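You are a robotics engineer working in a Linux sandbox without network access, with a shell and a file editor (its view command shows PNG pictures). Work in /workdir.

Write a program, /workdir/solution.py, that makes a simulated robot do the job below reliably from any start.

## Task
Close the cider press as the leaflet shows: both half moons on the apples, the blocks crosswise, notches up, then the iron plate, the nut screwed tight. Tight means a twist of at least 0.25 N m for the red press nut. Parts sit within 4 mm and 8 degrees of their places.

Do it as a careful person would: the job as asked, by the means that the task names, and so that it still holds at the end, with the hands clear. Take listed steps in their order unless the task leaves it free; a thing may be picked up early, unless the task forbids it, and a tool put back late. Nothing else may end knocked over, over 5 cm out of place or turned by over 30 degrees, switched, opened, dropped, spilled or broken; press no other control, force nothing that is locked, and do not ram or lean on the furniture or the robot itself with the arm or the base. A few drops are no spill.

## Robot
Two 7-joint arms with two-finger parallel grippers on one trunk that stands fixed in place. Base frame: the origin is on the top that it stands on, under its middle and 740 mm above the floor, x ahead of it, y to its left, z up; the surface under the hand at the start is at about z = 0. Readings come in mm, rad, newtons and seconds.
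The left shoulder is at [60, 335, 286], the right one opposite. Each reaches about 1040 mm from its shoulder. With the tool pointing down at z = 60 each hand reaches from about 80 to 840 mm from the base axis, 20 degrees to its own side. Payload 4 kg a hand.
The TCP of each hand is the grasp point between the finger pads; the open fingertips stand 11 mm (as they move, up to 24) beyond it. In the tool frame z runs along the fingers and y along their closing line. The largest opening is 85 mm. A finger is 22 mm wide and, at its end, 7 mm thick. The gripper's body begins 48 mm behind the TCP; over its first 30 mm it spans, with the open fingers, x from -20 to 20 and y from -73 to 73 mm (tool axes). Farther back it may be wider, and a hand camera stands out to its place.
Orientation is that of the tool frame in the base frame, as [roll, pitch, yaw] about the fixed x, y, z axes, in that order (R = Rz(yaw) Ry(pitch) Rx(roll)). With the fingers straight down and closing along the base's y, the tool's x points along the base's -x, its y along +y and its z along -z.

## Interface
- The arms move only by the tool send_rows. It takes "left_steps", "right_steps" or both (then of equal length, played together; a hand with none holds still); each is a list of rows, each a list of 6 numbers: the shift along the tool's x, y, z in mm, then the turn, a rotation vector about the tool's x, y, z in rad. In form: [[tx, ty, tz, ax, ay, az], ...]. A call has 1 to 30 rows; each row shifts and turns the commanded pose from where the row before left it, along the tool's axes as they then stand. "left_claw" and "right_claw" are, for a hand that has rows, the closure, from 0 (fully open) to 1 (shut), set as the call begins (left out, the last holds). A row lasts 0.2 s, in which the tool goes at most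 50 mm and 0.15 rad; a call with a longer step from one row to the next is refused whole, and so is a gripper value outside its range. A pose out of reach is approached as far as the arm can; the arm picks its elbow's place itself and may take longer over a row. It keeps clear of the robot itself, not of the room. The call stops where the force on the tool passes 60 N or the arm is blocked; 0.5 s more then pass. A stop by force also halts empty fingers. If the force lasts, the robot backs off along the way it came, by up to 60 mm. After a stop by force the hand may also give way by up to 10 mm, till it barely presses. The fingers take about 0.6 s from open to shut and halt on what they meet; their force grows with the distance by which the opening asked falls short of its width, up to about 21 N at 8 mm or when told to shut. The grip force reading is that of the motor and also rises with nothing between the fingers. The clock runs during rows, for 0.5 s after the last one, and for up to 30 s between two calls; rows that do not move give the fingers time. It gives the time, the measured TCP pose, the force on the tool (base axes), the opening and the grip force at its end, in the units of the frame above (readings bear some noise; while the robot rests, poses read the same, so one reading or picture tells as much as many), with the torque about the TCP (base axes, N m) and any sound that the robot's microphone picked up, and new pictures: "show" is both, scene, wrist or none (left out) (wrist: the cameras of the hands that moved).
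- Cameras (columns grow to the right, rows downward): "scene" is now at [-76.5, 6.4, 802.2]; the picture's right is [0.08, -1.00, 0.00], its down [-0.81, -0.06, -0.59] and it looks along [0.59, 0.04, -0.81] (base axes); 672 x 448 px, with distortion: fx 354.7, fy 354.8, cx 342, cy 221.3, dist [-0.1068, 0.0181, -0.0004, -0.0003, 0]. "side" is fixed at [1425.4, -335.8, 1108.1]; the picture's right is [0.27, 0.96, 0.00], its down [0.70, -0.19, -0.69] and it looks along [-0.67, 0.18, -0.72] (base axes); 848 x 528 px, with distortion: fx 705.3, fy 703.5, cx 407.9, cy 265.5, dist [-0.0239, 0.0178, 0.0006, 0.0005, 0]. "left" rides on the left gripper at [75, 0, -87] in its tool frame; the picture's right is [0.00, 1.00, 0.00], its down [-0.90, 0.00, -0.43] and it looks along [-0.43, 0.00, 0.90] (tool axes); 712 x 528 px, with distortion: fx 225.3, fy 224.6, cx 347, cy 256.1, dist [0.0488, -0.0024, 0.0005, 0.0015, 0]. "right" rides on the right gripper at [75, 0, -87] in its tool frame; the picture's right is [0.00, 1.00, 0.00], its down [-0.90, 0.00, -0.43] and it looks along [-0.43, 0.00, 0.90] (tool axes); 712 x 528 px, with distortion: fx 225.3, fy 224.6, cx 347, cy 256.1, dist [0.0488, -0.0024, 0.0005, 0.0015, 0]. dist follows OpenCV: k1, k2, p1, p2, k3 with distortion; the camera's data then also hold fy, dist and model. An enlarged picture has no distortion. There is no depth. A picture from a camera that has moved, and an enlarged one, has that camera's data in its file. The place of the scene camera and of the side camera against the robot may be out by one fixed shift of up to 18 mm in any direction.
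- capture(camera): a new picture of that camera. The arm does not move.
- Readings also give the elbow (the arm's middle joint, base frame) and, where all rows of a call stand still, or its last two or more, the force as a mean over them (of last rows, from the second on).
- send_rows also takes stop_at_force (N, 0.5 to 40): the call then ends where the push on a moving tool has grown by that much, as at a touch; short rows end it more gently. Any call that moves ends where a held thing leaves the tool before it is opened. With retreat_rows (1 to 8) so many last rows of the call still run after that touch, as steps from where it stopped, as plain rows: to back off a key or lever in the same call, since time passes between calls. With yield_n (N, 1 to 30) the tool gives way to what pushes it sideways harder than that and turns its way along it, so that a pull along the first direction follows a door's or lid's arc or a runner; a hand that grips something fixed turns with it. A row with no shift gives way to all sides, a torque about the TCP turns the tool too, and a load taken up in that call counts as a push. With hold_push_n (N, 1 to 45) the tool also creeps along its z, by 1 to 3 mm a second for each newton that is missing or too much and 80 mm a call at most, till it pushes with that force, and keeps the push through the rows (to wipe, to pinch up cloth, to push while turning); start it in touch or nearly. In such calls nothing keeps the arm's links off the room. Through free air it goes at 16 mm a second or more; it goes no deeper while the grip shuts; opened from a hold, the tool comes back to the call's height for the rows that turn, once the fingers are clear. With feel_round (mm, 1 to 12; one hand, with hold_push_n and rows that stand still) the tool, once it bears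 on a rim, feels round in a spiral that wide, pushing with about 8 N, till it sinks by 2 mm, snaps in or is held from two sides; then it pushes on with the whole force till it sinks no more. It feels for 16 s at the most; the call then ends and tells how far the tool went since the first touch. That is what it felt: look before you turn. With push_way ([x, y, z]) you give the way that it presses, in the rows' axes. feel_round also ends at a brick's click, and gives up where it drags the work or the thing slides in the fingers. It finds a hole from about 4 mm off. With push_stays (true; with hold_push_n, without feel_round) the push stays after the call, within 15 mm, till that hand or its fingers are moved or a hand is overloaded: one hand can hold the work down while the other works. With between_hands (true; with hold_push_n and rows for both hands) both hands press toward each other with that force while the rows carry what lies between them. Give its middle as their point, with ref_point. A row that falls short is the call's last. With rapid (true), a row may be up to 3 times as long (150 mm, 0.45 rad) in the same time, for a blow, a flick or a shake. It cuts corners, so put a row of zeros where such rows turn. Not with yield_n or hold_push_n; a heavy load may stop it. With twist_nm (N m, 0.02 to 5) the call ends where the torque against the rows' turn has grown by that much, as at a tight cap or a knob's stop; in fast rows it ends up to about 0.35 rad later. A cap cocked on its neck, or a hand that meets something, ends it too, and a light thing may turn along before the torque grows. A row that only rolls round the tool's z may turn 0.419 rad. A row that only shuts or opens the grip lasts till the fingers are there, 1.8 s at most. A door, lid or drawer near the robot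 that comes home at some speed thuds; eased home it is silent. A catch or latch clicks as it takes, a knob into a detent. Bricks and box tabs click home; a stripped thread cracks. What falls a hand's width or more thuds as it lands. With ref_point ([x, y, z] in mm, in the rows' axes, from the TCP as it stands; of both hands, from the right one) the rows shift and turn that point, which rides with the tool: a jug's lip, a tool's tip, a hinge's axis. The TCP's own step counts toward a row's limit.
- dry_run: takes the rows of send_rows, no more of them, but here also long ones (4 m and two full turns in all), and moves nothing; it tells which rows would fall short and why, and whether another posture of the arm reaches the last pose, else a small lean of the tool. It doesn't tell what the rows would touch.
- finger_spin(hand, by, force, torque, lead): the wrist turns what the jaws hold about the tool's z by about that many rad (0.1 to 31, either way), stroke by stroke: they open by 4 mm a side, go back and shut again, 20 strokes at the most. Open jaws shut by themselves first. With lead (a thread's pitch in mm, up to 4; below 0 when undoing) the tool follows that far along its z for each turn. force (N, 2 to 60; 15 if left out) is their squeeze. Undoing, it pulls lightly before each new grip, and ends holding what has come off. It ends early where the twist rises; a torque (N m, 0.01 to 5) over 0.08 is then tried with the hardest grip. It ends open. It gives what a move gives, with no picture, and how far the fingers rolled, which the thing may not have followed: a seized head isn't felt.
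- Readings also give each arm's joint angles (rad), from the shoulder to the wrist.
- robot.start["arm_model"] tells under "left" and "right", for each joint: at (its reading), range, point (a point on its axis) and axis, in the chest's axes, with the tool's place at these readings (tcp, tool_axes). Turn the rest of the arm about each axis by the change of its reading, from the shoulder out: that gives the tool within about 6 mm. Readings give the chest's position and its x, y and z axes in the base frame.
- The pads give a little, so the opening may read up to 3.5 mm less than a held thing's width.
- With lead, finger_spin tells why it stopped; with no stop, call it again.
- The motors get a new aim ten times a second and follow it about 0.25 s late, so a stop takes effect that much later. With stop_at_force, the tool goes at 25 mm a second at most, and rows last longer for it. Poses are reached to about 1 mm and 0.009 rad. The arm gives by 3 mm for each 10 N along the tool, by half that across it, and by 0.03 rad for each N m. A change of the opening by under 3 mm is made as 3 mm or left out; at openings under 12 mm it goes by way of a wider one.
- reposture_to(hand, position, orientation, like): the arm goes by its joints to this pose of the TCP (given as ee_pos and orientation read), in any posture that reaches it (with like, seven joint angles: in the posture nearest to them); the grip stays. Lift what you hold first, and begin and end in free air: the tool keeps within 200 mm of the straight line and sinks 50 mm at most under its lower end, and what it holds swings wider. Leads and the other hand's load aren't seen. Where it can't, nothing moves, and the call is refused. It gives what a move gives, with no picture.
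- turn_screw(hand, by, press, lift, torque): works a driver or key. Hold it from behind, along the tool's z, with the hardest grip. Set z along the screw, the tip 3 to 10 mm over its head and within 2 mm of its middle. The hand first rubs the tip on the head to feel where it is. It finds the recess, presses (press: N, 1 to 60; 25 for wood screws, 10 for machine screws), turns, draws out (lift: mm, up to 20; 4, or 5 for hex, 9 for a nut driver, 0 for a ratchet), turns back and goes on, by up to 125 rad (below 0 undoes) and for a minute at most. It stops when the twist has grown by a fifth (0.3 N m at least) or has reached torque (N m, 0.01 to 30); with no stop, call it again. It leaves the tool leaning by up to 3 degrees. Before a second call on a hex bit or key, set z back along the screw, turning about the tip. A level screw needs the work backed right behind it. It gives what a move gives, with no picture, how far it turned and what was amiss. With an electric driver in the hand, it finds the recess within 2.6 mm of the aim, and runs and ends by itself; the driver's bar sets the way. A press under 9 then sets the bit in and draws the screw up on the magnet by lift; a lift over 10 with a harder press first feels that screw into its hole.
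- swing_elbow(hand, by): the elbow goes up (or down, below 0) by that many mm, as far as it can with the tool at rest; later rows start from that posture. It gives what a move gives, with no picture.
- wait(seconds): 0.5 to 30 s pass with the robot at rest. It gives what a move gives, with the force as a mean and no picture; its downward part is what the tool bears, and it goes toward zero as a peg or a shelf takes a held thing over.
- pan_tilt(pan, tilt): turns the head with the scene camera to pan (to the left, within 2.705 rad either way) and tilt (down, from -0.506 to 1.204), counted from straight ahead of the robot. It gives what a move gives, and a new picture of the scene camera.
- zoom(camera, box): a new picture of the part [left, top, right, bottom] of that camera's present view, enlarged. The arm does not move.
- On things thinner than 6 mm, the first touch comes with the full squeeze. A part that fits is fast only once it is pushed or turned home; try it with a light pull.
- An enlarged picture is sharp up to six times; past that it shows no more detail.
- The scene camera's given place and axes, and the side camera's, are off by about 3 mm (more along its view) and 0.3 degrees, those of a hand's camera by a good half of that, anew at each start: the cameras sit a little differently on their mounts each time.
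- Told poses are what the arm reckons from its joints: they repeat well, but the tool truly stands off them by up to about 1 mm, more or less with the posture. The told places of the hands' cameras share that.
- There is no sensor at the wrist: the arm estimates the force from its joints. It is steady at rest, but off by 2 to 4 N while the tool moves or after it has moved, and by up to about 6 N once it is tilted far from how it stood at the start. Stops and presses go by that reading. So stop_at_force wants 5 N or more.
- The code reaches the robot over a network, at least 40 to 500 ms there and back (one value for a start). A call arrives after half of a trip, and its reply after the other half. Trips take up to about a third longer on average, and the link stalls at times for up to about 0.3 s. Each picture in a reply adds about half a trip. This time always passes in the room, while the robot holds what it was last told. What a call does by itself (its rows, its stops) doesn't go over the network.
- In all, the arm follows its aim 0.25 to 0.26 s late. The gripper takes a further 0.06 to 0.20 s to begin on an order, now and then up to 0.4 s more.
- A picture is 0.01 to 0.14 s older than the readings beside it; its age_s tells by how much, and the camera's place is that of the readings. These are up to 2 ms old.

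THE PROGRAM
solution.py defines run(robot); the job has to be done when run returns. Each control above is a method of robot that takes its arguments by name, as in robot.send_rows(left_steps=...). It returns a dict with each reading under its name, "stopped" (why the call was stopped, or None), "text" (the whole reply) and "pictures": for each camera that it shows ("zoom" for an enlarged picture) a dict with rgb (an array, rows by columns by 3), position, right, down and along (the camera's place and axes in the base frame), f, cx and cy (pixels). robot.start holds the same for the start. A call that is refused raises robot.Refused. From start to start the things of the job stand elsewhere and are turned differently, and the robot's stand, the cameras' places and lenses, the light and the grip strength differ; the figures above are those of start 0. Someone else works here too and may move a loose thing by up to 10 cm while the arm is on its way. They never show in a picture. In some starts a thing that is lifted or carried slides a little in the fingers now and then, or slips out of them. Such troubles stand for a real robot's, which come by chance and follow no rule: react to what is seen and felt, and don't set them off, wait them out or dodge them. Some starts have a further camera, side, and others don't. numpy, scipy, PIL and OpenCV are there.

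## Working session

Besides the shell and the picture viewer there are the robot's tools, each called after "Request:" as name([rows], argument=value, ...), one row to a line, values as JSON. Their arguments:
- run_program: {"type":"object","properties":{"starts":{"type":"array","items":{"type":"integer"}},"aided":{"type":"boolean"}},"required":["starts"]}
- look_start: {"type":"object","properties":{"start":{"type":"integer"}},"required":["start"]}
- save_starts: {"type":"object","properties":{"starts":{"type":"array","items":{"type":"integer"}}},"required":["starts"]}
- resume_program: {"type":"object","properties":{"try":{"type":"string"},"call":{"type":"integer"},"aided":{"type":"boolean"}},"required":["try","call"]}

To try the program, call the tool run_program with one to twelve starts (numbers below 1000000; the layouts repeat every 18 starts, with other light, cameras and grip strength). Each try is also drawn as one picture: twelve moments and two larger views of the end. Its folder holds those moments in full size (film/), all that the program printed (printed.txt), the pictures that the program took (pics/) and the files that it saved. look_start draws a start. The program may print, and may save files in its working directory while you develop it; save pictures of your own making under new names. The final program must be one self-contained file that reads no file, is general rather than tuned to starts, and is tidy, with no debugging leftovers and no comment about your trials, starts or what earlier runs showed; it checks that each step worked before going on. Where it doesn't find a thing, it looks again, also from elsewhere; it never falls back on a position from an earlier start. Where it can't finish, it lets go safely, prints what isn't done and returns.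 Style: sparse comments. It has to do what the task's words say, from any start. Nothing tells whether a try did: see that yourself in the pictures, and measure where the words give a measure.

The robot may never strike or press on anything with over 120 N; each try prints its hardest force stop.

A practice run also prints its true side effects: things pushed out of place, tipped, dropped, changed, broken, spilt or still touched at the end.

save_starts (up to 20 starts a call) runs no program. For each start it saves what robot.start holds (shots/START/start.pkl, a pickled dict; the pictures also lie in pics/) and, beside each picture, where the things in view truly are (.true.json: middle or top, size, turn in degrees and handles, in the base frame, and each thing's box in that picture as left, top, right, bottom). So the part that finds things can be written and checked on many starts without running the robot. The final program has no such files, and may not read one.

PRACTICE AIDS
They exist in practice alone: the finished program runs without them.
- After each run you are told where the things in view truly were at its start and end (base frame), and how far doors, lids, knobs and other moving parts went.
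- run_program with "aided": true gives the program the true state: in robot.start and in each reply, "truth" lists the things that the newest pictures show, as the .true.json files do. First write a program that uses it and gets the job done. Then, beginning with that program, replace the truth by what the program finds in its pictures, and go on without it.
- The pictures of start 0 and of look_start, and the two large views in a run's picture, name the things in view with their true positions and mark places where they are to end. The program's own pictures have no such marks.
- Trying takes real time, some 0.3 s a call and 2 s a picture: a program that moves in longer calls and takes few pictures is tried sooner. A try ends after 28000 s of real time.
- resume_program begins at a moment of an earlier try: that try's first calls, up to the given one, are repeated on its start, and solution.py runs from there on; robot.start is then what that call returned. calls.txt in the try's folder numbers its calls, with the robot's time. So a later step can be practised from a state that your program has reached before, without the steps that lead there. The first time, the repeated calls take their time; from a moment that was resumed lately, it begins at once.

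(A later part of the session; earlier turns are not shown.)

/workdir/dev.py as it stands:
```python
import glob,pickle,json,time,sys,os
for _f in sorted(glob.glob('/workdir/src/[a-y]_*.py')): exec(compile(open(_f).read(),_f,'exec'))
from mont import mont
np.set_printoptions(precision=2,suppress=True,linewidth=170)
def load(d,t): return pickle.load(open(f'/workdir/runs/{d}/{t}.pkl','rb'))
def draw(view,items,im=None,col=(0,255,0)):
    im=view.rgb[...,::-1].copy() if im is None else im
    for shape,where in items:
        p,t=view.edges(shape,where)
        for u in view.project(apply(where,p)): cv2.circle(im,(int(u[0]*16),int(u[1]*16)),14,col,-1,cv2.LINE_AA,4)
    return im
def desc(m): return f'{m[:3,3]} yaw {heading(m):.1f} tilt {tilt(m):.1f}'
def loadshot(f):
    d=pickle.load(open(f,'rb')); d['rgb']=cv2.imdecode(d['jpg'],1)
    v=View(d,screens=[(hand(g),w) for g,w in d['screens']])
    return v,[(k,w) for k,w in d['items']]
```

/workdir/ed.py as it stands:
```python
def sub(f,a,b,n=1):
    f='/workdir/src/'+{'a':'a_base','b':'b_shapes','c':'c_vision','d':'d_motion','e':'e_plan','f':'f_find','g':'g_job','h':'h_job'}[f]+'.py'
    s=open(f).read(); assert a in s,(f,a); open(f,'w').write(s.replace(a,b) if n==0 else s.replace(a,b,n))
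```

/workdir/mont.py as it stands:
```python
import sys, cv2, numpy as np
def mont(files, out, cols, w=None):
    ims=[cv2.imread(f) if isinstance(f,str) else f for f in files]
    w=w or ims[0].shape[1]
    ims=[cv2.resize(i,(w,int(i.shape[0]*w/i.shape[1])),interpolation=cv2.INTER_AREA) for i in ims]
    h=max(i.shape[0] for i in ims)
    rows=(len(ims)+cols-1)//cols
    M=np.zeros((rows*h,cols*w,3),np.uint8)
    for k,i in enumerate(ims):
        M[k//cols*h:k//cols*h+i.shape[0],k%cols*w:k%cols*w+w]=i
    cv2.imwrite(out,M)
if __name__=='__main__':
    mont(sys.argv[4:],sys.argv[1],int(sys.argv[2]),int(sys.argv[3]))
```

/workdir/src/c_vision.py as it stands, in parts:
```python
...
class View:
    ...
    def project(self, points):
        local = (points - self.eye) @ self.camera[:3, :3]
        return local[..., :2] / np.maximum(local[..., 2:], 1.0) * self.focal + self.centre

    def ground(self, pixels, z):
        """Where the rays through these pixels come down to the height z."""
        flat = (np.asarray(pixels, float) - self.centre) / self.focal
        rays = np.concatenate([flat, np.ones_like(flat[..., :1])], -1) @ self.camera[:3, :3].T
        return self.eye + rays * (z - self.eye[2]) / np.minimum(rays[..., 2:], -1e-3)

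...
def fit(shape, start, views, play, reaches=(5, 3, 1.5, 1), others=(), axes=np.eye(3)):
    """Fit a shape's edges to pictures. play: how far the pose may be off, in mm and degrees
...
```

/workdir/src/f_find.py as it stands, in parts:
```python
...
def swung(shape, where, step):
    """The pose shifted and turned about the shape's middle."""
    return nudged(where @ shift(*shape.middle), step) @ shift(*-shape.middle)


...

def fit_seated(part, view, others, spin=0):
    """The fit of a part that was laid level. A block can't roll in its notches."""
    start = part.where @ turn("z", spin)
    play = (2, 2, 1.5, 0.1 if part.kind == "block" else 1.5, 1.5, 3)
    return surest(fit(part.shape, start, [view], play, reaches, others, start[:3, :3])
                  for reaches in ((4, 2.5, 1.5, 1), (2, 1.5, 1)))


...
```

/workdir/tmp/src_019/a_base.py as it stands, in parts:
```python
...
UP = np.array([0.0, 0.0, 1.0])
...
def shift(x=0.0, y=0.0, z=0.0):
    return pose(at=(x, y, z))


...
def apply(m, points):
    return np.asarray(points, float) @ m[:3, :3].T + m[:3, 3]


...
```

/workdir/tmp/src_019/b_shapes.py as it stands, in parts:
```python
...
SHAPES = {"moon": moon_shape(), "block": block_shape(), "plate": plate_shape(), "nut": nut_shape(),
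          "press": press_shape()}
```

View /workdir/tmp/b.png

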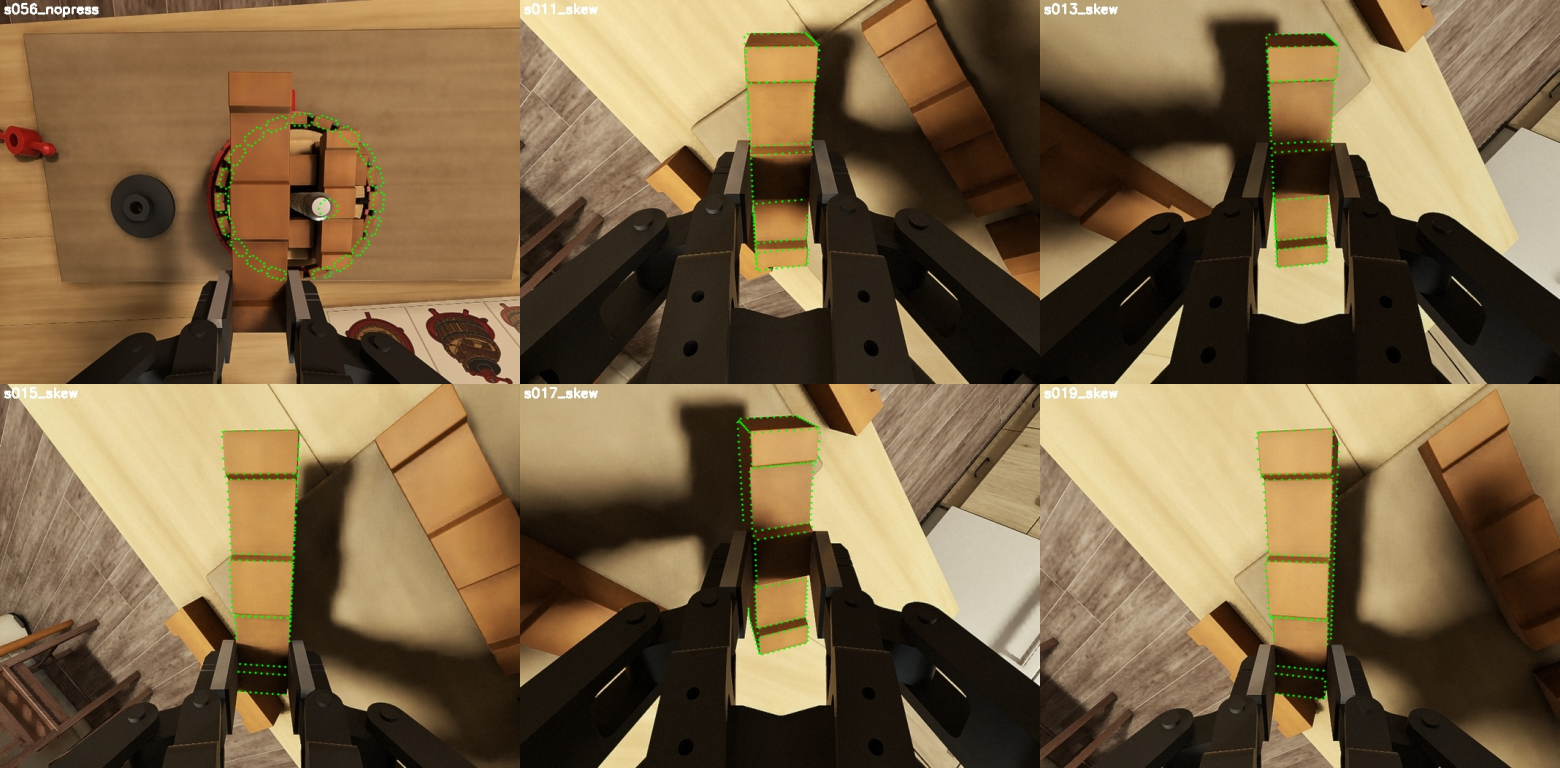

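```bash
cd /workdir && cat > tmp/e3.py <<'E'
from ed import sub
sub('f',"""def fit_seated(""","""def levelled(shape, seen, view, others):
    \"\"\"The fit with the part lying flat on a face, if that suits the picture nearly as well.\"\"\"
    axes = np.hstack([seen.where[:3, :3], -seen.where[:3, :3]]).T
    lean = np.cross(axes[axes[:, 2].argmax()], UP)
    flat = fit(shape, swung(shape, seen.where, np.r_[0, 0, 0, lean]), [view], (3, 3, 3, 0.1, 0.1, 3), (3, 2, 1.5, 1), others)
    return flat if np.linalg.norm(lean) < 0.15 and flat.share > 0.8 * seen.share else seen


def fit_seated(""")
E
./py tmp/e3.py; cat > tmp/d4.py <<'E'
from dev import *
import glob
rows=[]
for f in sorted(glob.glob('runs/020_*/s*_locate.pkl')):
    v,items=loadshot(f); k,w=items[0]; s=SHAPES[k]
    seen=fit(s,w,[v],(5,5,4,8,8,6),(1.5,1))
    if seen.share<0.4: continue
    axes = np.hstack([seen.where[:3, :3], -seen.where[:3, :3]]).T
    lean = np.cross(axes[axes[:, 2].argmax()], UP)
    flat = fit(s, swung(s, seen.where, np.r_[0, 0, 0, lean]), [v], (3, 3, 3, 0.1, 0.1, 3), (3, 2, 1.5, 1))
    z=apply(flat.where,s.skin)[:,2].min()
    rows.append((k,np.degrees(np.linalg.norm(lean)),flat.share/seen.share,flat.evidence/seen.evidence,z,flat.share,f[5:22]))
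for k in ('block','moon','plate','nut'):
    a=np.array([r[1:6] for r in rows if r[0]==k])
    print(k,len(a)); print(np.percentile(a,[0,5,25,50,75,95,100],axis=0))
for r in rows:
    if r[1]>6.2 or r[2]<0.85 or abs(r[4]-12)>2.5: print(r[0],np.array(r[1:6]),r[6])
E
./py tmp/d4.py; head -c 600 runs/020_start15/calls.txt
```

```text
block 177
[[ 0.26  0.39 -0.34 -0.64  0.17]
 [ 1.32  0.74  0.61 10.16  0.43]
 [ 2.32  0.89  0.71 11.61  0.52]
 [ 3.35  0.94  0.74 12.13  0.56]
 [ 4.19  0.98  0.8  12.49  0.6 ]
 [ 6.12  1.01  0.98 13.04  0.64]
 [22.07  1.06  1.13 35.05  0.69]]
moon 48
[[ 0.09  0.96  0.94 11.68  0.57]
 [ 0.23  0.97  0.97 11.86  0.59]
 [ 0.32  0.98  0.98 12.11  0.6 ]
 [ 0.39  0.99  0.99 12.35  0.63]
 [ 0.52  1.    1.   12.47  0.65]
 [ 0.66  1.    1.   12.76  0.68]
 [ 0.93  1.01  1.   12.97  0.68]]
plate 20
[[ 0.04  0.98  0.98 11.56  0.63]
 [ 0.05  0.99  0.99 11.72  0.63]
 [ 0.06  1.    0.99 12.17  0.65]
 [ 0.1   1.    1.   12.29  0.69]
 [ 0.15  1.    1.   12.45  0.71]
 [ 0.27  1.    1.   12.59  0.74]
 [ 0.32  1.    1.   12.64  0.74]]
nut 19
[[ 0.36  0.47  0.21 -0.6   0.31]
 [ 0.4   0.52  0.27 -0.56  0.34]
 [ 0.64  0.65  0.62  0.79  0.44]
 [ 1.19  0.96  0.96  8.21  0.63]
 [ 5.22  0.99  0.99 12.    0.66]
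 [16.81  1.    1.   12.62  0.67]
 [17.14  1.    1.01 12.86  0.68]]
block [10.71  0.55  0.34 10.46  0.37] 020_start1/s041_l
block [14.45  0.48  0.43 11.    0.33] 020_start1/s042_l
block [ 4.33  0.83  0.66 12.61  0.47] 020_start10/s050_
block [15.91  0.39 -0.34  1.44  0.17] 020_start10/s258_
block [ 6.8   0.94  0.77 35.05  0.38] 020_start10/s342_
nut [5.24 0.69 0.67 1.67 0.47] 020_start11/s066_
nut [5.2  0.62 0.58 1.5  0.43] 020_start11/s067_
block [3.5  0.92 1.13 0.91 0.58] 020_start12/s057_
block [ 1.19  0.96  0.96 -0.64  0.64] 020_start12/s058_
block [ 5.38  1.04  0.79 -0.46  0.64] 020_start12/s059_
block [ 3.59  0.84  0.94 11.39  0.43] 020_start12/s062_
nut [1.16 0.96 0.96 0.01 0.63] 020_start12/s078_
nut [ 0.6   0.97  0.98 -0.55  0.65] 020_start12/s079_
block [ 6.86  0.91  0.72 14.31  0.49] 020_start13/s022_
block [ 5.07  0.79  0.62 12.76  0.5 ] 020_start13/s028_
block [ 3.06  0.69  0.72 13.79  0.41] 020_start13/s029_
block [ 3.41  0.82  0.65 12.94  0.53] 020_start13/s052_
block [ 3.01  0.77  0.62 14.23  0.47] 020_start14/s022_
block [ 2.55  0.84  0.7  12.94  0.51] 020_start15/s022_
block [14.03  0.58  0.34 11.17  0.37] 020_start15/s041_
block [13.61  0.77  0.46  8.97  0.5 ] 020_start15/s042_
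nut [4.55 0.74 0.64 1.45 0.45] 020_start15/s091_
nut [5.37 0.61 0.6  1.11 0.37] 020_start15/s092_
nut [5.67 0.6  0.53 0.47 0.37] 020_start15/s093_
block [ 4.88  0.8   0.61 12.49  0.51] 020_start16/s036_
block [ 1.88  0.93  0.69 -0.03  0.69] 020_start16/s056_
block [ 1.4   0.98  0.87 -0.01  0.67] 020_start16/s057_
block [ 4.14  0.83  0.64 12.3   0.5 ] 020_start17/s028_
block [ 2.48  0.84  0.77 12.08  0.52] 020_start17/s029_
nut [ 0.87  0.99  1.   -0.6   0.65] 020_start17/s063_
nut [ 0.4   0.99  1.01 -0.35  0.65] 020_start17/s064_
block [18.25  0.4   0.01  5.63  0.24] 020_start2/s052_l
block [22.07  0.61  0.03  5.94  0.3 ] 020_start2/s053_l
nut [17.14  0.52  0.27  8.21  0.34] 020_start2/s079_l
nut [16.78  0.47  0.21  9.03  0.31] 020_start2/s080_l
block [ 4.53  0.8   0.61 12.76  0.53] 020_start3/s028_l
block [ 3.26  0.68  0.72 13.27  0.44] 020_start3/s029_l
block [ 3.3   0.78  0.63 13.81  0.46] 020_start3/s043_l
block [ 5.06  0.68  0.54 14.67  0.42] 020_start3/s048_l
block [ 2.31  0.75  0.81 13.05  0.46] 020_start3/s049_l
1 1.0 s send_rows
2 4.8 s reposture_to
3 11.5 s send_rows
4 12.7 s send_rows
5 19.4 s send_rows
6 21.4 s send_rows
7 22.6 s pan_tilt
8 26.8 s send_rows
9 27.9 s wait
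10 28.0 s capture
11 28.2 s zoom
12 29.9 s send_rows
13 31.0 s wait
14 31.1 s zoom
15 35.7 s send_rows
16 36.8 s wait
17 36.9 s zoom
18 43.8 s send_rows
19 45.6 s send_rows
20 46.7 s wait
21 46.8 s zoom
22 49.4 s send_rows
23 50.5 s wait
24 50.6 s zoom
25 60.3 s wait
26 60.4 s zoom
27 73.0 s wait
28 73.1 s zoom
29 85.1 s wait
30 85.2 s zoom
31 97.9 s send_rows
32 103.8 s send_rows
33 104.9 s wait
34 105.0 s capture
35 105.2 s zoom
```

```bash
cd /workdir && cat > tmp/d5.py <<'E'
from dev import *
ims=[]
for f in ['020_start3/s029','020_start3/s048','020_start13/s029','020_start14/s023']:
    v,items=loadshot('runs/'+f+'_locate.pkl'); k,w=items[0]; s=SHAPES[k]
    axes = np.hstack([w[:3, :3], -w[:3, :3]]).T
    lean = np.cross(axes[axes[:, 2].argmax()], UP)
    st=swung(s, w, np.r_[0, 0, 0, lean])
    flat = fit(s, st, [v], (3, 3, 3, 0.1, 0.1, 3), (3, 2, 1.5, 1))
    st2=shift(*v.ground(v.project(apply(w,(0,0,12))),36)-apply(w,(0,0,12)))@st
    f2=fit(s, st2, [v], (3, 3, .5, 0.1, 0.1, 3), (2, 1.5, 1))
    print(desc(w),'|',round(flat.share,2),round(flat.evidence),desc(flat.where),'|',round(f2.share,2),round(f2.evidence),desc(f2.where))
    p=v.project(apply(w,s.skin)); lo=np.maximum(p.min(0)-25,0).astype(int); hi=(p.max(0)+25).astype(int)
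    for im in (v.rgb[...,::-1],draw(v,[(s,w)]),draw(v,[(s,f2.where)])):
        ims.append(cv2.resize(im[lo[1]:hi[1],lo[0]:hi[0]],(260,620),interpolation=cv2.INTER_AREA))
cv2.imwrite('tmp/a.png',np.vstack([np.hstack(ims[:6]),np.hstack(ims[6:])]))
E
./py tmp/d5.py
```

```text
[ 636.26 -269.85   25.3 ] yaw -96.9 tilt 3.1 | 0.45 62 [ 636.04 -269.99   25.15] yaw -96.8 tilt 0.0 | 0.56 66 [ 635.92 -270.09   23.98] yaw -96.7 tilt 0.0
[ 768.53 -181.34   26.33] yaw -126.8 tilt 5.2 | 0.42 50 [ 768.64 -182.3    26.59] yaw -126.7 tilt 0.0 | 0.55 57 [ 768.49 -182.33   24.  ] yaw -126.6 tilt 0.0
[474.89  64.02  25.31] yaw -156.7 tilt 2.8 | 0.42 60 [474.68  64.05  25.56] yaw -156.7 tilt 0.0 | 0.52 60 [474.7   64.05  23.99] yaw -156.7 tilt 0.0
[593.23 -14.34  25.14] yaw -76.2 tilt 6.2 | 0.53 59 [594.03 -14.19  24.14] yaw -76.1 tilt 0.0 | 0.54 60 [594.02 -14.2   24.06] yaw -76.1 tilt 0.0
```

View /workdir/tmp/a.png

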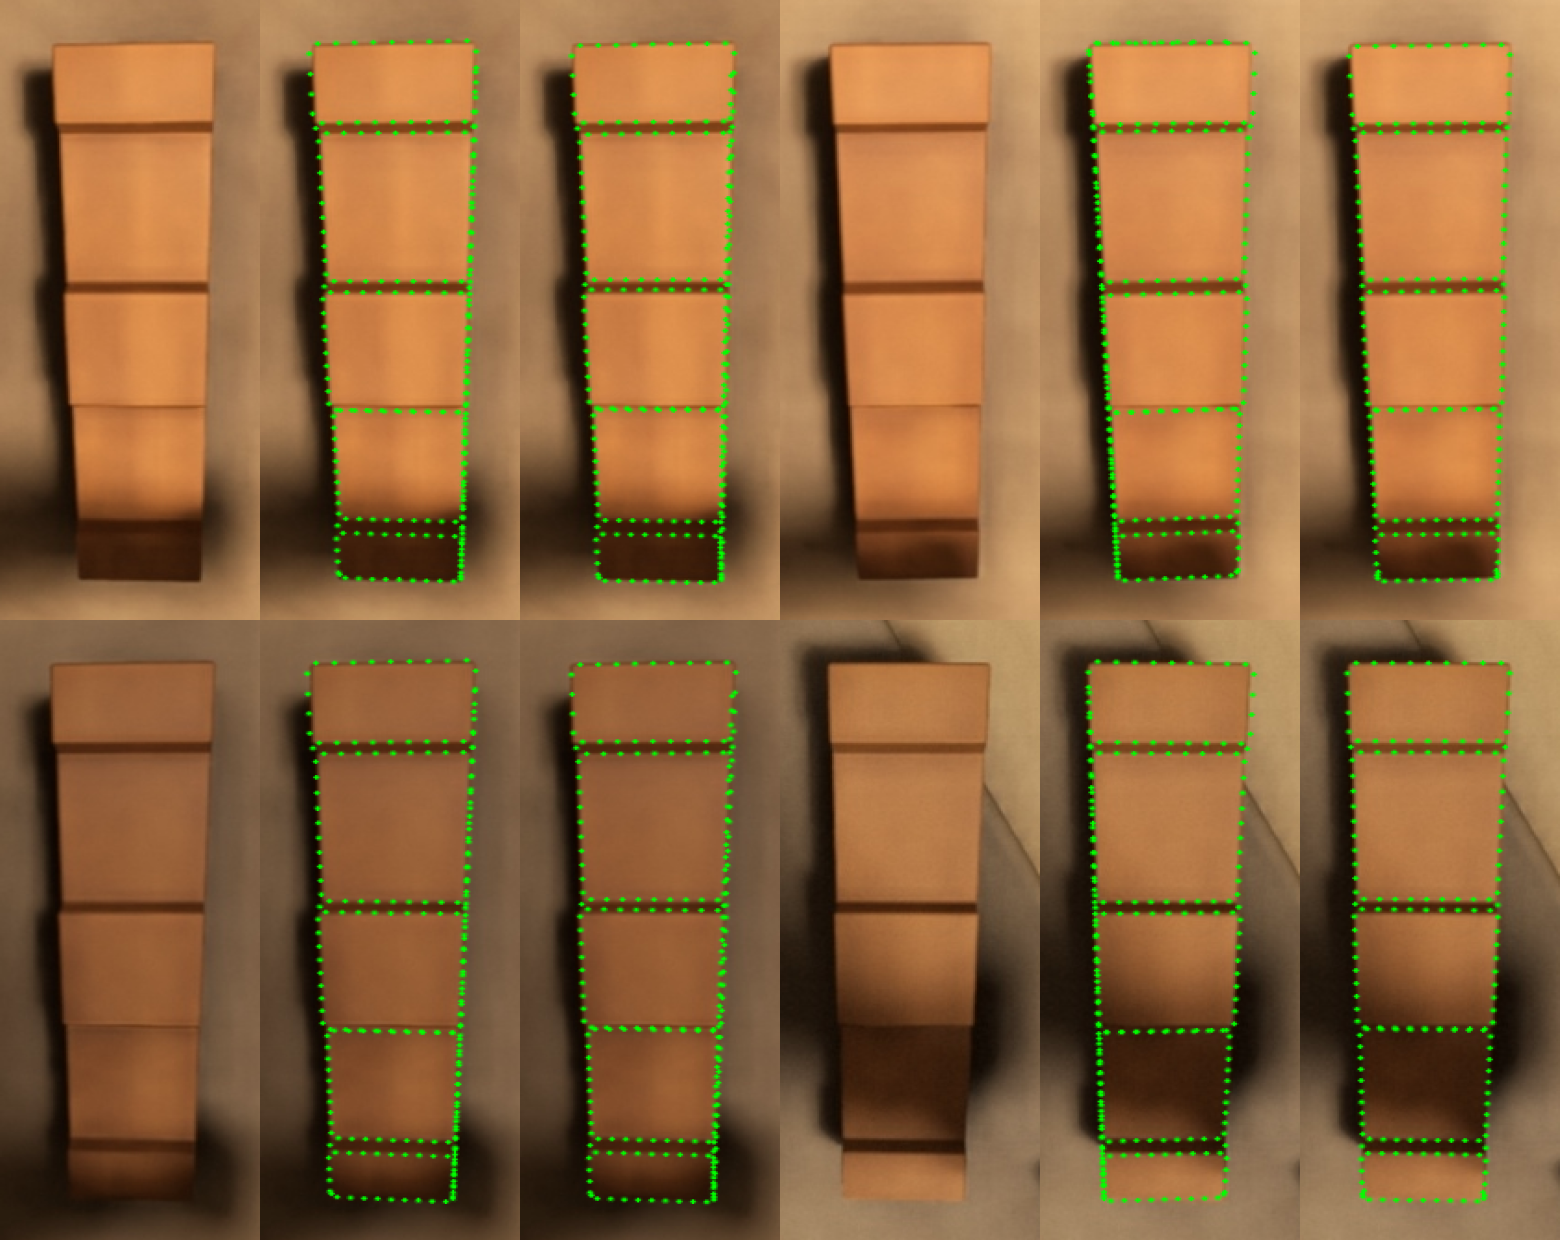

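```bash
cd /workdir && wc -l src/* && cat mk lg && cat src/a_base.py src/b_shapes.py
```

```text
  158 src/a_base.py
  215 src/b_shapes.py
  158 src/c_vision.py
  327 src/d_motion.py
  235 src/e_plan.py
  269 src/f_find.py
  278 src/g_job.py
  355 src/h_job.py
 1995 total
#!/bin/bash
cd /workdir; cat src/[a-y]_*.py devlog.py ${1:-none.py} > solution.py
#!/bin/bash
# lg RUN [from] [to]
grep -v -e '    travel.* None' -e '  press 0\.[5-9]' -e ' calib ' /workdir/runs/$1/log.txt | sed -e 's/; the commanded pose.*tool got//' -e 's/; the commanded pose is now the measured one//' -e 's/stopped in row/row/' -e 's/the force on the tool changed by as much as was asked/FORCE/' | awk -v a=${2:-0} -v b=${3:-999999} '$1>=a && $1<=b' | cut -c1-210
"""Close the cider press: half moons, three crossed layers of blocks, iron plate, nut.

Lengths are in mm, poses are 4x4 matrices in the robot's base frame.
"""
import contextlib
import functools
import itertools

import cv2
import numpy as np
from scipy.spatial import ConvexHull
from scipy.spatial.transform import Rotation

HANDS = ("left", "right")
UP = np.array([0.0, 0.0, 1.0])


class Trouble(Exception):
    """A step did not work out."""


# ---------------------------------------------------------------- poses

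def unit(v):
    v = np.asarray(v, float)
    return v / np.maximum(np.linalg.norm(v, axis=-1, keepdims=True), 1e-9)


def pose(rot=None, at=(0, 0, 0)):
    m = np.eye(4)
    if rot is not None:
        m[:3, :3] = rot
    m[:3, 3] = at
    return m


def shift(x=0.0, y=0.0, z=0.0):
    return pose(at=(x, y, z))


def turn(axis, degrees):
    return pose(Rotation.from_euler(axis, degrees, degrees=True).as_matrix())


def inv(m):
    return pose(m[:3, :3].T, -m[:3, :3].T @ m[:3, 3])


def apply(m, points):
    return np.asarray(points, float) @ m[:3, :3].T + m[:3, 3]


def rotvec(m):
    return Rotation.from_matrix(m[:3, :3]).as_rotvec()


def nudged(m, step):
    """m shifted by step[:3] and turned about its own origin by step[3:], in the outer axes."""
    return pose(Rotation.from_rotvec(step[3:]).as_matrix() @ m[:3, :3], m[:3, 3] + step[:3])


def apart(a, b):
    """Distance and angle in degrees between two poses."""
    return np.linalg.norm(a[:3, 3] - b[:3, 3]), np.degrees(np.linalg.norm(rotvec(inv(a) @ b)))


def heading(m, axis=0):
    return np.degrees(np.arctan2(m[1, axis], m[0, axis]))


def tilt(m):
    return np.degrees(np.arccos(np.clip(m[2, 2], -1, 1)))


def wrap(degrees, period=360.0):
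    return (degrees + period / 2) % period - period / 2


def tool_down(head, lean=0.0):
    """Fingers down, camera side facing `head`, the wrist leaning `lean` degrees that way."""
    return turn("z", head) @ turn("y", lean) @ turn("x", 180)


# ---------------------------------------------------------------- kinematics

class Chain:
    """A seven-joint arm with a shoulder, an elbow and a wrist."""

    def __init__(self, model, chest):
        self.low, self.high = np.array(model["range"]).T
        self.points = apply(chest, model["point"])
        self.axes = unit(model["axis"]) @ chest[:3, :3].T
        axes = Rotation.from_matrix(np.array(model["tool_axes"]).T).as_matrix()
        self.tool = chest @ pose(axes, model["tcp"])
        self.tool, self.points, self.axes = (v[0] for v in self.forward(-np.array([model["at"]])))
        self.sign = np.sign(self.axes[:, 1] + self.axes[:, 2])
        self.shoulder = self.points[1]
        self.upper, self.fore, self.hand = np.diff([*self.points[[1, 3, 5], 2], self.tool[2, 3]])

    def forward(self, q):
        """Tool poses, joint points and joint axes for rows of joint angles."""
        rot, at = np.tile(np.eye(3), (len(q), 1, 1)), np.zeros((len(q), 3))
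        points, axes = [], []
        for j, (point, axis) in enumerate(zip(self.points, self.axes)):
            points.append(rot @ point + at)
            axes.append(rot @ axis)
            rot = rot @ Rotation.from_rotvec(q[:, j, None] * axis).as_matrix()
            at = points[-1] - rot @ point
        out = np.tile(np.eye(4), (len(q), 1, 1))
        out[:, :3, :3], out[:, :3, 3] = rot, at
        return out @ self.tool, np.stack(points, 1), np.stack(axes, 1)

    def follow(self, q, goal, steps=4):
        """Joint angles near q that reach the goal pose, and whether they do."""
        for _ in range(steps + 1):
            tool, points, axes = self.forward(q)
            spin = Rotation.from_matrix(goal[:3, :3] @ tool[:, :3, :3].transpose(0, 2, 1))
            miss = np.hstack([(goal[:3, 3] - tool[:, :3, 3]) / 300, spin.as_rotvec()])
            there = np.abs(miss).max(1) < 1e-3
            if there.all():
                break
            jac = np.dstack([np.cross(axes, tool[:, None, :3, 3] - points) / 300, axes])
            normal = jac.transpose(0, 2, 1) @ jac + 1e-4 * np.eye(6)
            q = q + np.clip((jac @ np.linalg.solve(normal, miss[..., None]))[..., 0], -0.4, 0.4)
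        return q, there

    def slack(self, q):
        """How far the nearest joint is from its end."""
        return np.minimum(q - self.low, self.high - q).min(-1)

    def postures(self, goal, swings=np.radians(np.arange(-80, 81, 10))):
        """Postures with a raised elbow that put the tool at the goal."""
        line = goal[:3, 3] - self.hand * goal[:3, 2] - self.shoulder
        span = np.linalg.norm(line)
        if not 260 < span < self.upper + self.fore - 2:
            return np.zeros((0, 7))
        line = line / span
        along = (span ** 2 + self.upper ** 2 - self.fore ** 2) / (2 * span)
        top = unit(UP - line * line[2])
        out = np.cos(swings)[:, None] * top + np.sin(swings)[:, None] * np.cross(line, top)
        elbow = along * line + np.sqrt(self.upper ** 2 - along ** 2) * out
        hinge = np.cross(out, line)
        upper, fore = (np.dstack([np.cross(hinge, z), hinge, z])
                       for z in (unit(elbow), unit(span * line - elbow)))
        bend = np.arccos((upper[:, :, 2] * fore[:, :, 2]).sum(1))[:, None]
        wrist = fore.transpose(0, 2, 1) @ goal[:3, :3] @ self.tool[:3, :3].T
        q = np.vstack([np.hstack([a, bend, b]) for a in self.ball(upper) for b in self.ball(wrist)])
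        q, there = self.follow(wrap(q * self.sign, 2 * np.pi), goal)
        return q[there & (self.slack(q) > 0)]

    @staticmethod
    def ball(rot):
        """Both sets of z, y, z angles of the rotations."""
        angles = np.c_[np.arctan2(rot[:, 1, 2], rot[:, 0, 2]), np.arccos(np.clip(rot[:, 2, 2], -1, 1)),
                       np.arctan2(rot[:, 2, 1], -rot[:, 2, 0])]
        return angles, angles * (1, -1, 1) + (np.pi, 0, np.pi)


# ---------------------------------------------------------------- shapes

def box(x, y, z):
    return np.array(list(itertools.product(x, y, z)), float)


def ring(radius, z, x=0.0, count=24):
    a = np.linspace(0, 2 * np.pi, count, endpoint=False)
    return np.c_[x + radius * np.cos(a), radius * np.sin(a), np.full(count, float(z))]


def drum(radius, z0, z1, x=0.0, count=24):
    return np.vstack([ring(radius, z0, x, count), ring(radius, z1, x, count)])


def level(outline, z):
    return np.c_[outline, np.full(len(outline), float(z))]


class Shape:
    """A body made of convex solids, with the edges that a picture can show of it."""

    def __init__(self, spacing=2.5):
        self.spacing = spacing
        self.hulls, self.rods = [], []
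        self.points, self.tangents = np.zeros((0, 3)), np.zeros((0, 3))
        self.skin = np.zeros((0, 3))

    def middle(self):
        return (self.skin.min(0) + self.skin.max(0)) / 2

    def solid(self, corners, grain=7.0):
        hull = ConvexHull(corners)
        planes = np.unique(hull.equations.round(4), axis=0)
        self.hulls.append((planes, corners[hull.vertices]))
        if grain:
            skin = [corners[hull.vertices]]
            for a, b, c in corners[hull.simplices]:
                n = int(max(map(np.linalg.norm, (a - b, b - c, c - a))) / grain) + 1
                i, j = np.triu_indices(n + 1)
                skin.append((np.outer(i, a) + np.outer(j - i, b) + np.outer(n - j, c)) / n)
            skin = np.vstack(skin)
            first = np.unique((skin / grain).round(), axis=0, return_index=True)[1]
            self.skin = np.vstack([self.skin, corners[hull.vertices], skin[first]])

    def edge(self, line, closed=False):
        line = np.array([*line, line[0]] if closed else line, float)
        for a, b in zip(line, line[1:]):
            n = max(1, int(np.linalg.norm(b - a) / self.spacing))
            self.points = np.vstack([self.points, a + np.outer((np.arange(n) + 0.5) / n, b - a)])
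            self.tangents = np.vstack([self.tangents, np.tile(unit(b - a), (n, 1))])

    def circle(self, radius, z, x=0.0):
        rim = ring(radius, z, x, int(2 * np.pi * radius / self.spacing) + 4)
        self.points = np.vstack([self.points, rim])
        self.tangents = np.vstack([self.tangents, unit(np.cross(UP, rim - (x, 0, z)))])

    def prism(self, bottom, top, foot=True, upright=True):
        self.solid(np.vstack([bottom, top]))
        self.edge(top, closed=True)
        if foot:
            self.edge(bottom, closed=True)
        if upright:
            for pair in zip(bottom, top):
                self.edge(pair)

    def rod(self, a, b, radius):
        a, b = np.array(a, float), np.array(b, float)
        n = int(np.linalg.norm(b - a) / self.spacing)
        self.rods.append((a + np.outer((np.arange(n) + 0.5) / n, b - a), unit(b - a), radius))

    def edges(self, eye):
        """Edge points and their directions, with the outlines of round parts as seen from eye."""
        points, tangents = [self.points], [self.tangents]
        for axis, way, radius in self.rods:
            aside = radius * unit(np.cross(way, eye - axis))
            points += [axis + aside, axis - aside]
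            tangents.append(np.tile(way, (2 * len(axis), 1)))
        return np.vstack(points), np.vstack(tangents)

    def contains(self, points):
        return np.any([(points @ planes[:, :3].T + planes[:, 3]).max(1) < 0 for planes, _ in self.hulls], axis=0)

    def hides(self, points, eye, margin=-0.4):
        hidden = np.zeros(len(points), bool)
        for planes, _ in self.hulls:
            far = planes[:, :3] @ eye + planes[:, 3] - margin
            if far.max() < 8:
                continue
            near = points @ planes[:, :3].T + planes[:, 3] - margin
            cross = near / np.where(np.abs(near - far) < 1e-9, 1e-9, near - far)
            enter = np.where(near > 0, np.where(far > 0, 2, cross), 0).max(1)
            leave = np.where((near <= 0) & (far > 0), cross, 1).min(1)
            hidden |= enter < leave
        return hidden


def rectangle(x0, x1, y0, y1):
    return np.array([(x0, y0), (x1, y0), (x1, y1), (x0, y1)], float)


def block_shape():
    s = Shape()
    half = [(11.7, 12), (13.2, 8), (38.8, 8), (40.3, 12), (52, 12), (52, -12)]
    profile = [(-x, z) for x, z in half[::-1]] + half
    for y in (-12, 12):
        s.edge([(x, y, z) for x, z in profile], closed=True)
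    for x, z in profile:
        s.edge([(x, -12, z), (x, 12, z)])
    s.solid(box((-52, 52), (-12, 12), (-12, 8)))
    for x in ((-52, -40.3), (-11.7, 11.7), (40.3, 52)):
        s.solid(box(x, (-12, 12), (0, 12)))
    return s


def moon_shape():
    """Origin under the centre of the arc, the round side toward +y."""
    s = Shape()
    a = np.linspace(np.arcsin(4 / 68), np.pi - np.arcsin(4 / 68), 37)
    arc = 68.2 * np.c_[np.cos(a), np.sin(a)]
    notch = [(-11, 4), (-11, 7.2), (-7, 11), (7, 11), (11, 7.2), (11, 4)]
    for z in (0, 13):
        s.edge(level([*arc, *notch], z), closed=True)
    for x, y in (arc[0], arc[-1], notch[0], notch[-1]):
        s.edge([(x, y, 0), (x, y, 13)])
    wing = np.array([*arc[arc[:, 0] > 11], (11, 4)])
    for outline in (wing, wing * (-1, 1), np.array([*arc[arc[:, 1] > 11], (-66, 11), (66, 11)])):
        s.solid(np.vstack([level(outline, 0), level(outline, 13)]))
    knob = rectangle(-12.1, 12.1, 20.8, 54.6)
    s.prism(level(knob, 12.9), level(knob, 31))
    for side in (-1, 1):
        s.prism(level(rectangle(38.7, 46, 8, 40.3) * (side, 1), 12.9),
                level(rectangle(40.7, 46, 8, 40.3) * (side, 1), 18), upright=False)
    return s


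def plate_shape():
    s = Shape()
    s.solid(drum(45, 0, 8))
    s.solid(drum(18, 4, 26))
    for radius, z in ((45, 0), (45, 8), (18, 8), (18, 26), (9, 26)):
        s.circle(radius, z)
    s.rod((0, 0, 8), (0, 0, 26), 18)
    return s


def nut_shape():
    s = Shape(2.0)
    s.solid(drum(18, 0, 24))
    for radius, z in ((18, 0), (18, 24), (8.5, 24)):
        s.circle(radius, z)
    s.rod((0, 0, 0), (0, 0, 24), 18)
    for side in (-1, 1):
        s.solid(apply(shift(z=15) @ turn("y", 90 * side), drum(4.3, 10, 45, count=8)))
        s.rod((19 * side, 0, 15), (41 * side, 0, 15), 4.3)
        s.solid(np.vstack([drum(7.8, 11.5, 18.5, 49 * side, 12), drum(3.6, 7, 23, 49 * side, 12)]))
        for radius, z in ((7.8, 11.5), (7.8, 18.5), (3.6, 23)):
            s.circle(radius, z, 49 * side)
    return s


BOARD_TOP, PULP, RIM, THREAD, SPINDLE_TOP = 12.0, 123.0, 140.0, 236.5, 257.0
BOARD = rectangle(-345, 345, -215, 125)


def press_shape():
    """Origin on the table under the spindle, the spout toward -y, the guide ribs along x."""
    s = Shape(4.0)
    for k in range(20):
        stave = [apply(turn("z", 18 * k), level(rectangle(70, 80, -9, 9), z)) for z in (45, RIM)]
        s.prism(*stave, foot=False, upright=False)
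    for side in (-1, 1):
        s.solid(box((60 * side, 70 * side), (-3, 3), (PULP, RIM)))
    s.solid(drum(70, 45, PULP))
    s.solid(drum(104, 12, 52))
    s.solid(box((-8, 8), (-132, -90), (25, 48)))
    s.solid(np.vstack([drum(8, PULP, SPINDLE_TOP - 5, count=12), ring(5, SPINDLE_TOP, count=12)]))
    s.rod((0, 0, 150), (0, 0, SPINDLE_TOP - 6), 8)
    s.circle(5, SPINDLE_TOP)
    return s


def fingertip(gap):
    """How far the fingertips stand beyond the TCP."""
    return np.interp(gap, (0, 23, 36, 47, 65, 85), (23.4, 23.1, 22.0, 20.4, 16.8, 11))


@functools.lru_cache(None)
def hand_shape(gap):
    s = Shape()
    y, tip = gap / 2, fingertip(gap)
    knuckle, elbow = np.interp(gap, (0, 24, 47, 85), (60, 65, 67, 73)), tip - 100
    for side in (-1, 1):
        mirror = np.array([1, side, 1])
        s.solid(box((-11, 11), (y, y + 6.5), (tip - 38, tip)) * mirror, 4.0)
        s.solid(box((-7, 7), (y + 6, y + 13), (tip - 42, tip - 6.5)) * mirror, 5.0)
        s.solid(np.vstack([box((-17, 17), (y, y + 14), (tip - 38,)),
                           box((-20, 20), (5, 20), (-85,))]) * mirror)
        s.solid(np.vstack([box((-14, 14), (y + 10, y + 30), (tip - 44,)),
                           box((-14, 14), (knuckle - 25, knuckle), (elbow - 3, elbow + 12))]) * mirror)
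    s.solid(np.vstack([box((-16, 16), (-22, 22), (-49,)), box((-16, 16), (-42, 42), (-80, -102))]))
    s.solid(drum(39, -200, -100, count=16), 10.0)
    s.solid(box((-55, -30), (-18, 18), (-121, -83)))
    lens = [(64, -94), (87, -83), (98, -105), (76, -116)]
    for outline, half in ((lens, 14), ([(37, -127), (37, -116), (72, -102), (75, -112)], 8)):
        s.solid(np.array([(x, side * half, z) for x, z in outline for side in (-1, 1)], float))
    s.solid(box((30, 77), (-47, 47), (-169, -138)), 10.0)
    return s


SHAPES = {"moon": moon_shape(), "block": block_shape(), "plate": plate_shape(), "nut": nut_shape(),
          "press": press_shape()}
```

```bash
cd /workdir && cat src/c_vision.py
```

```text
# ---------------------------------------------------------------- seeing

def camera_pose(picture):
    return pose(np.array([picture[k] for k in ("right", "down", "along")]).T, picture["position"])


def lens_matrix(picture):
    return np.array([[picture["f"], 0, picture["cx"]], [0, picture.get("fy", picture["f"]), picture["cy"]], UP])


class View:
    """A picture without distortion, with its camera's pose and what hides things in it."""

    def __init__(self, picture, camera=None, screens=()):
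        self.camera = camera_pose(picture) if camera is None else camera
        lens = lens_matrix(picture)
        self.focal, self.centre = np.diag(lens)[:2], lens[:2, 2]
        self.screens = list(screens)
        rgb = picture["rgb"]
        if "dist" in picture:
            rgb = cv2.undistort(rgb, lens, np.array(picture["dist"], float))
        self.rgb = rgb
        self.size = np.array(rgb.shape[1::-1])
        r, g, b = cv2.split(np.log(cv2.GaussianBlur(rgb.astype(np.float32), (0, 0), 0.9) + 14))
        self.tone = cv2.merge([0.4 * r + 0.45 * g + 0.15 * b, 2.2 * (r - g), 0.9 * (g - b)])
        self.plain = np.percentile(self.tone[::4, ::4, 1:].sum(2), 40)

    @property
    def eye(self):
        return self.camera[:3, 3]

    def project(self, points):
        local = (points - self.eye) @ self.camera[:3, :3]
        return local[..., :2] / np.maximum(local[..., 2:], 1.0) * self.focal + self.centre

    def ground(self, pixels, z):
        """Where the rays through these pixels come down to the height z."""
        flat = (np.asarray(pixels, float) - self.centre) / self.focal
        rays = np.concatenate([flat, np.ones_like(flat[..., :1])], -1) @ self.camera[:3, :3].T
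        return self.eye + rays * (z - self.eye[2]) / np.minimum(rays[..., 2:], -1e-3)

    def oak(self, tone):
        """How far tones are browner than the board and the table, from 0 to 1."""
        return np.clip((tone[..., 1] + tone[..., 2] - self.plain - 0.12) / 0.16, 0, 1)

    def tones(self, points, others=()):
        """The tones at those of the points that show."""
        columns, rows = self.project(points[self.sees(points, others)]).astype(int).T
        return self.tone[rows, columns]

    def scale(self, point):
        """Pixels for each mm at a point."""
        return self.focal[0] / max((point - self.eye) @ self.camera[:3, 2], 1.0)

    def sees(self, points, others=()):
        pixels = self.project(points)
        seen = ((pixels > 4) & (pixels < self.size - 5)).all(1)
        for shape, where in (*self.screens, *others):
            back = inv(where)
            seen[seen] = ~shape.hides(apply(back, points[seen]), apply(back, self.eye), 1.0)
        return seen

    def edges(self, shape, where, others=()):
        """The edge points of a shape that show, in its own frame, and their directions."""
        eye = apply(inv(where), self.eye)
        points, tangents = shape.edges(eye)
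        across = np.linalg.norm(np.cross(tangents, unit(points - eye)), axis=1) > 0.25
        shown = across & ~shape.hides(points, eye) & self.sees(apply(where, points), others)
        return points[shown], tangents[shown]

    def normals(self, points, tangents):
        pixels = self.project(points)
        along = unit(self.project(points + tangents) - pixels)
        return pixels, np.stack([-along[..., 1], along[..., 0]], -1)

    def steps(self, pixels, normals, reach):
        """Offsets across each edge, and how sharp a step in tone the picture has at them."""
        pitch = max(0.5, reach / 14)
        offsets = np.arange(-17, 18) * pitch
        along = normals[:, None, None, ::-1] * (1, -1) * np.linspace(-2, 2, 5)[:, None] * max(1, pitch)
        grid = pixels[:, None, None] + normals[:, None, None] * offsets[:, None, None] + along
        grid = grid.reshape(len(pixels), -1, 2).astype(np.float32)
        tone = cv2.remap(self.tone, grid, None, cv2.INTER_LINEAR, borderMode=cv2.BORDER_REPLICATE)
        tone = tone.reshape(len(pixels), len(offsets), 5, 3).mean(2)
        return offsets[2:-2], np.linalg.norm(tone[:, 4:] + tone[:, 3:-1] - tone[:, 1:-3] - tone[:, :-4], axis=2) / 2


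class Match:
    """The steps in tone that one picture has near the edges of a shape."""

    def __init__(self, view, shape, where, reach, others=()):
        self.view = view
        self.local, tangents = view.edges(shape, where, others)
        self.count = len(self.local)
        if not self.count:
            return
        points = apply(where, self.local)
        self.pixels, self.normals = view.normals(points, tangents @ where[:3, :3].T)
        self.scale = view.scale(points.mean(0))
        offsets, step = view.steps(self.pixels, self.normals, reach * self.scale)
        before, here, after = step[:, :-2], step[:, 1:-1], step[:, 2:]
        peak = (here > before) & (here >= after)
        top = 0.5 * (before - after) / np.minimum(before - 2 * here + after, -1e-6)
        self.offsets = (offsets[1:-1] + np.where(peak, top, 0) * (offsets[1] - offsets[0])) / self.scale
        self.strength = peak * here ** 2 / (here ** 2 + 0.06 ** 2 + 0.15 * step.max(1, keepdims=True) ** 2)

    def moved(self, where):
        """How far each edge point has gone across its edge at another pose, in mm."""
        return ((self.view.project(apply(where, self.local)) - self.pixels) * self.normals).sum(1) / self.scale

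    def misses(self, where, width):
        """For each edge point the way to the step that suits it best, and how much that counts."""
        miss = self.offsets - self.moved(where)[:, None]
        weight = self.strength / (1 + (miss / width) ** 2) ** 2
        best = np.arange(self.count), weight.argmax(1)
        return miss[best], weight[best]

    def slopes(self, where):
        base = self.moved(where)
        steps = np.diag([0.1, 0.1, 0.1, 0.002, 0.002, 0.002])
        return np.stack([(self.moved(nudged(where, s)) - base) / s.sum() for s in steps], 1)


class Fit:
    """A fitted pose. share: how much of the edges was found, in the direction with the least;
    evidence: the edge points found less those missed."""

    def __init__(self, where, matches=()):
        self.where, self.share, self.evidence = where, 0.0, -np.inf
        if matches:
            weights = np.concatenate([m.misses(where, max(0.8, 1.5 / m.scale))[1] for m in matches])
            normals = np.vstack([m.normals for m in matches])
            spread = np.linalg.solve(normals.T @ normals + np.eye(2), normals.T * weights @ normals)
            self.share, self.evidence = np.linalg.eigvals(spread).real.min(), (weights - 0.3).sum()


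def surest(fits):
    return max(fits, key=lambda f: f.evidence)


def fit(shape, start, views, play, reaches=(5, 3, 1.5, 1), others=(), axes=np.eye(3)):
    """Fit a shape's edges to pictures. play: how far the pose may be off, in mm and degrees
    along and about the axes."""
    basis = np.kron(np.eye(2), axes) * np.r_[play[:3], np.radians(play[3:])]
    where, gone = start, np.zeros(6)
    for reach in reaches:
        matches = [m for m in (Match(v, shape, where, reach, others) for v in views) if m.count]
        if sum(m.count for m in matches) < 25:
            return Fit(where)
        slopes = np.vstack([m.slopes(where) for m in matches]) @ basis
        for width in np.array([0.9, 0.6, 0.45, 0.35, 0.3]) * reach:
            miss, weight = map(np.concatenate, zip(*(m.misses(where, width) for m in matches)))
            trust = slopes.T * weight / (20 * width ** 2)
            step = np.linalg.solve(trust @ slopes + np.eye(6), trust @ miss - gone)
            where, gone = nudged(where, basis @ step), gone + step
    return Fit(where, matches)
```

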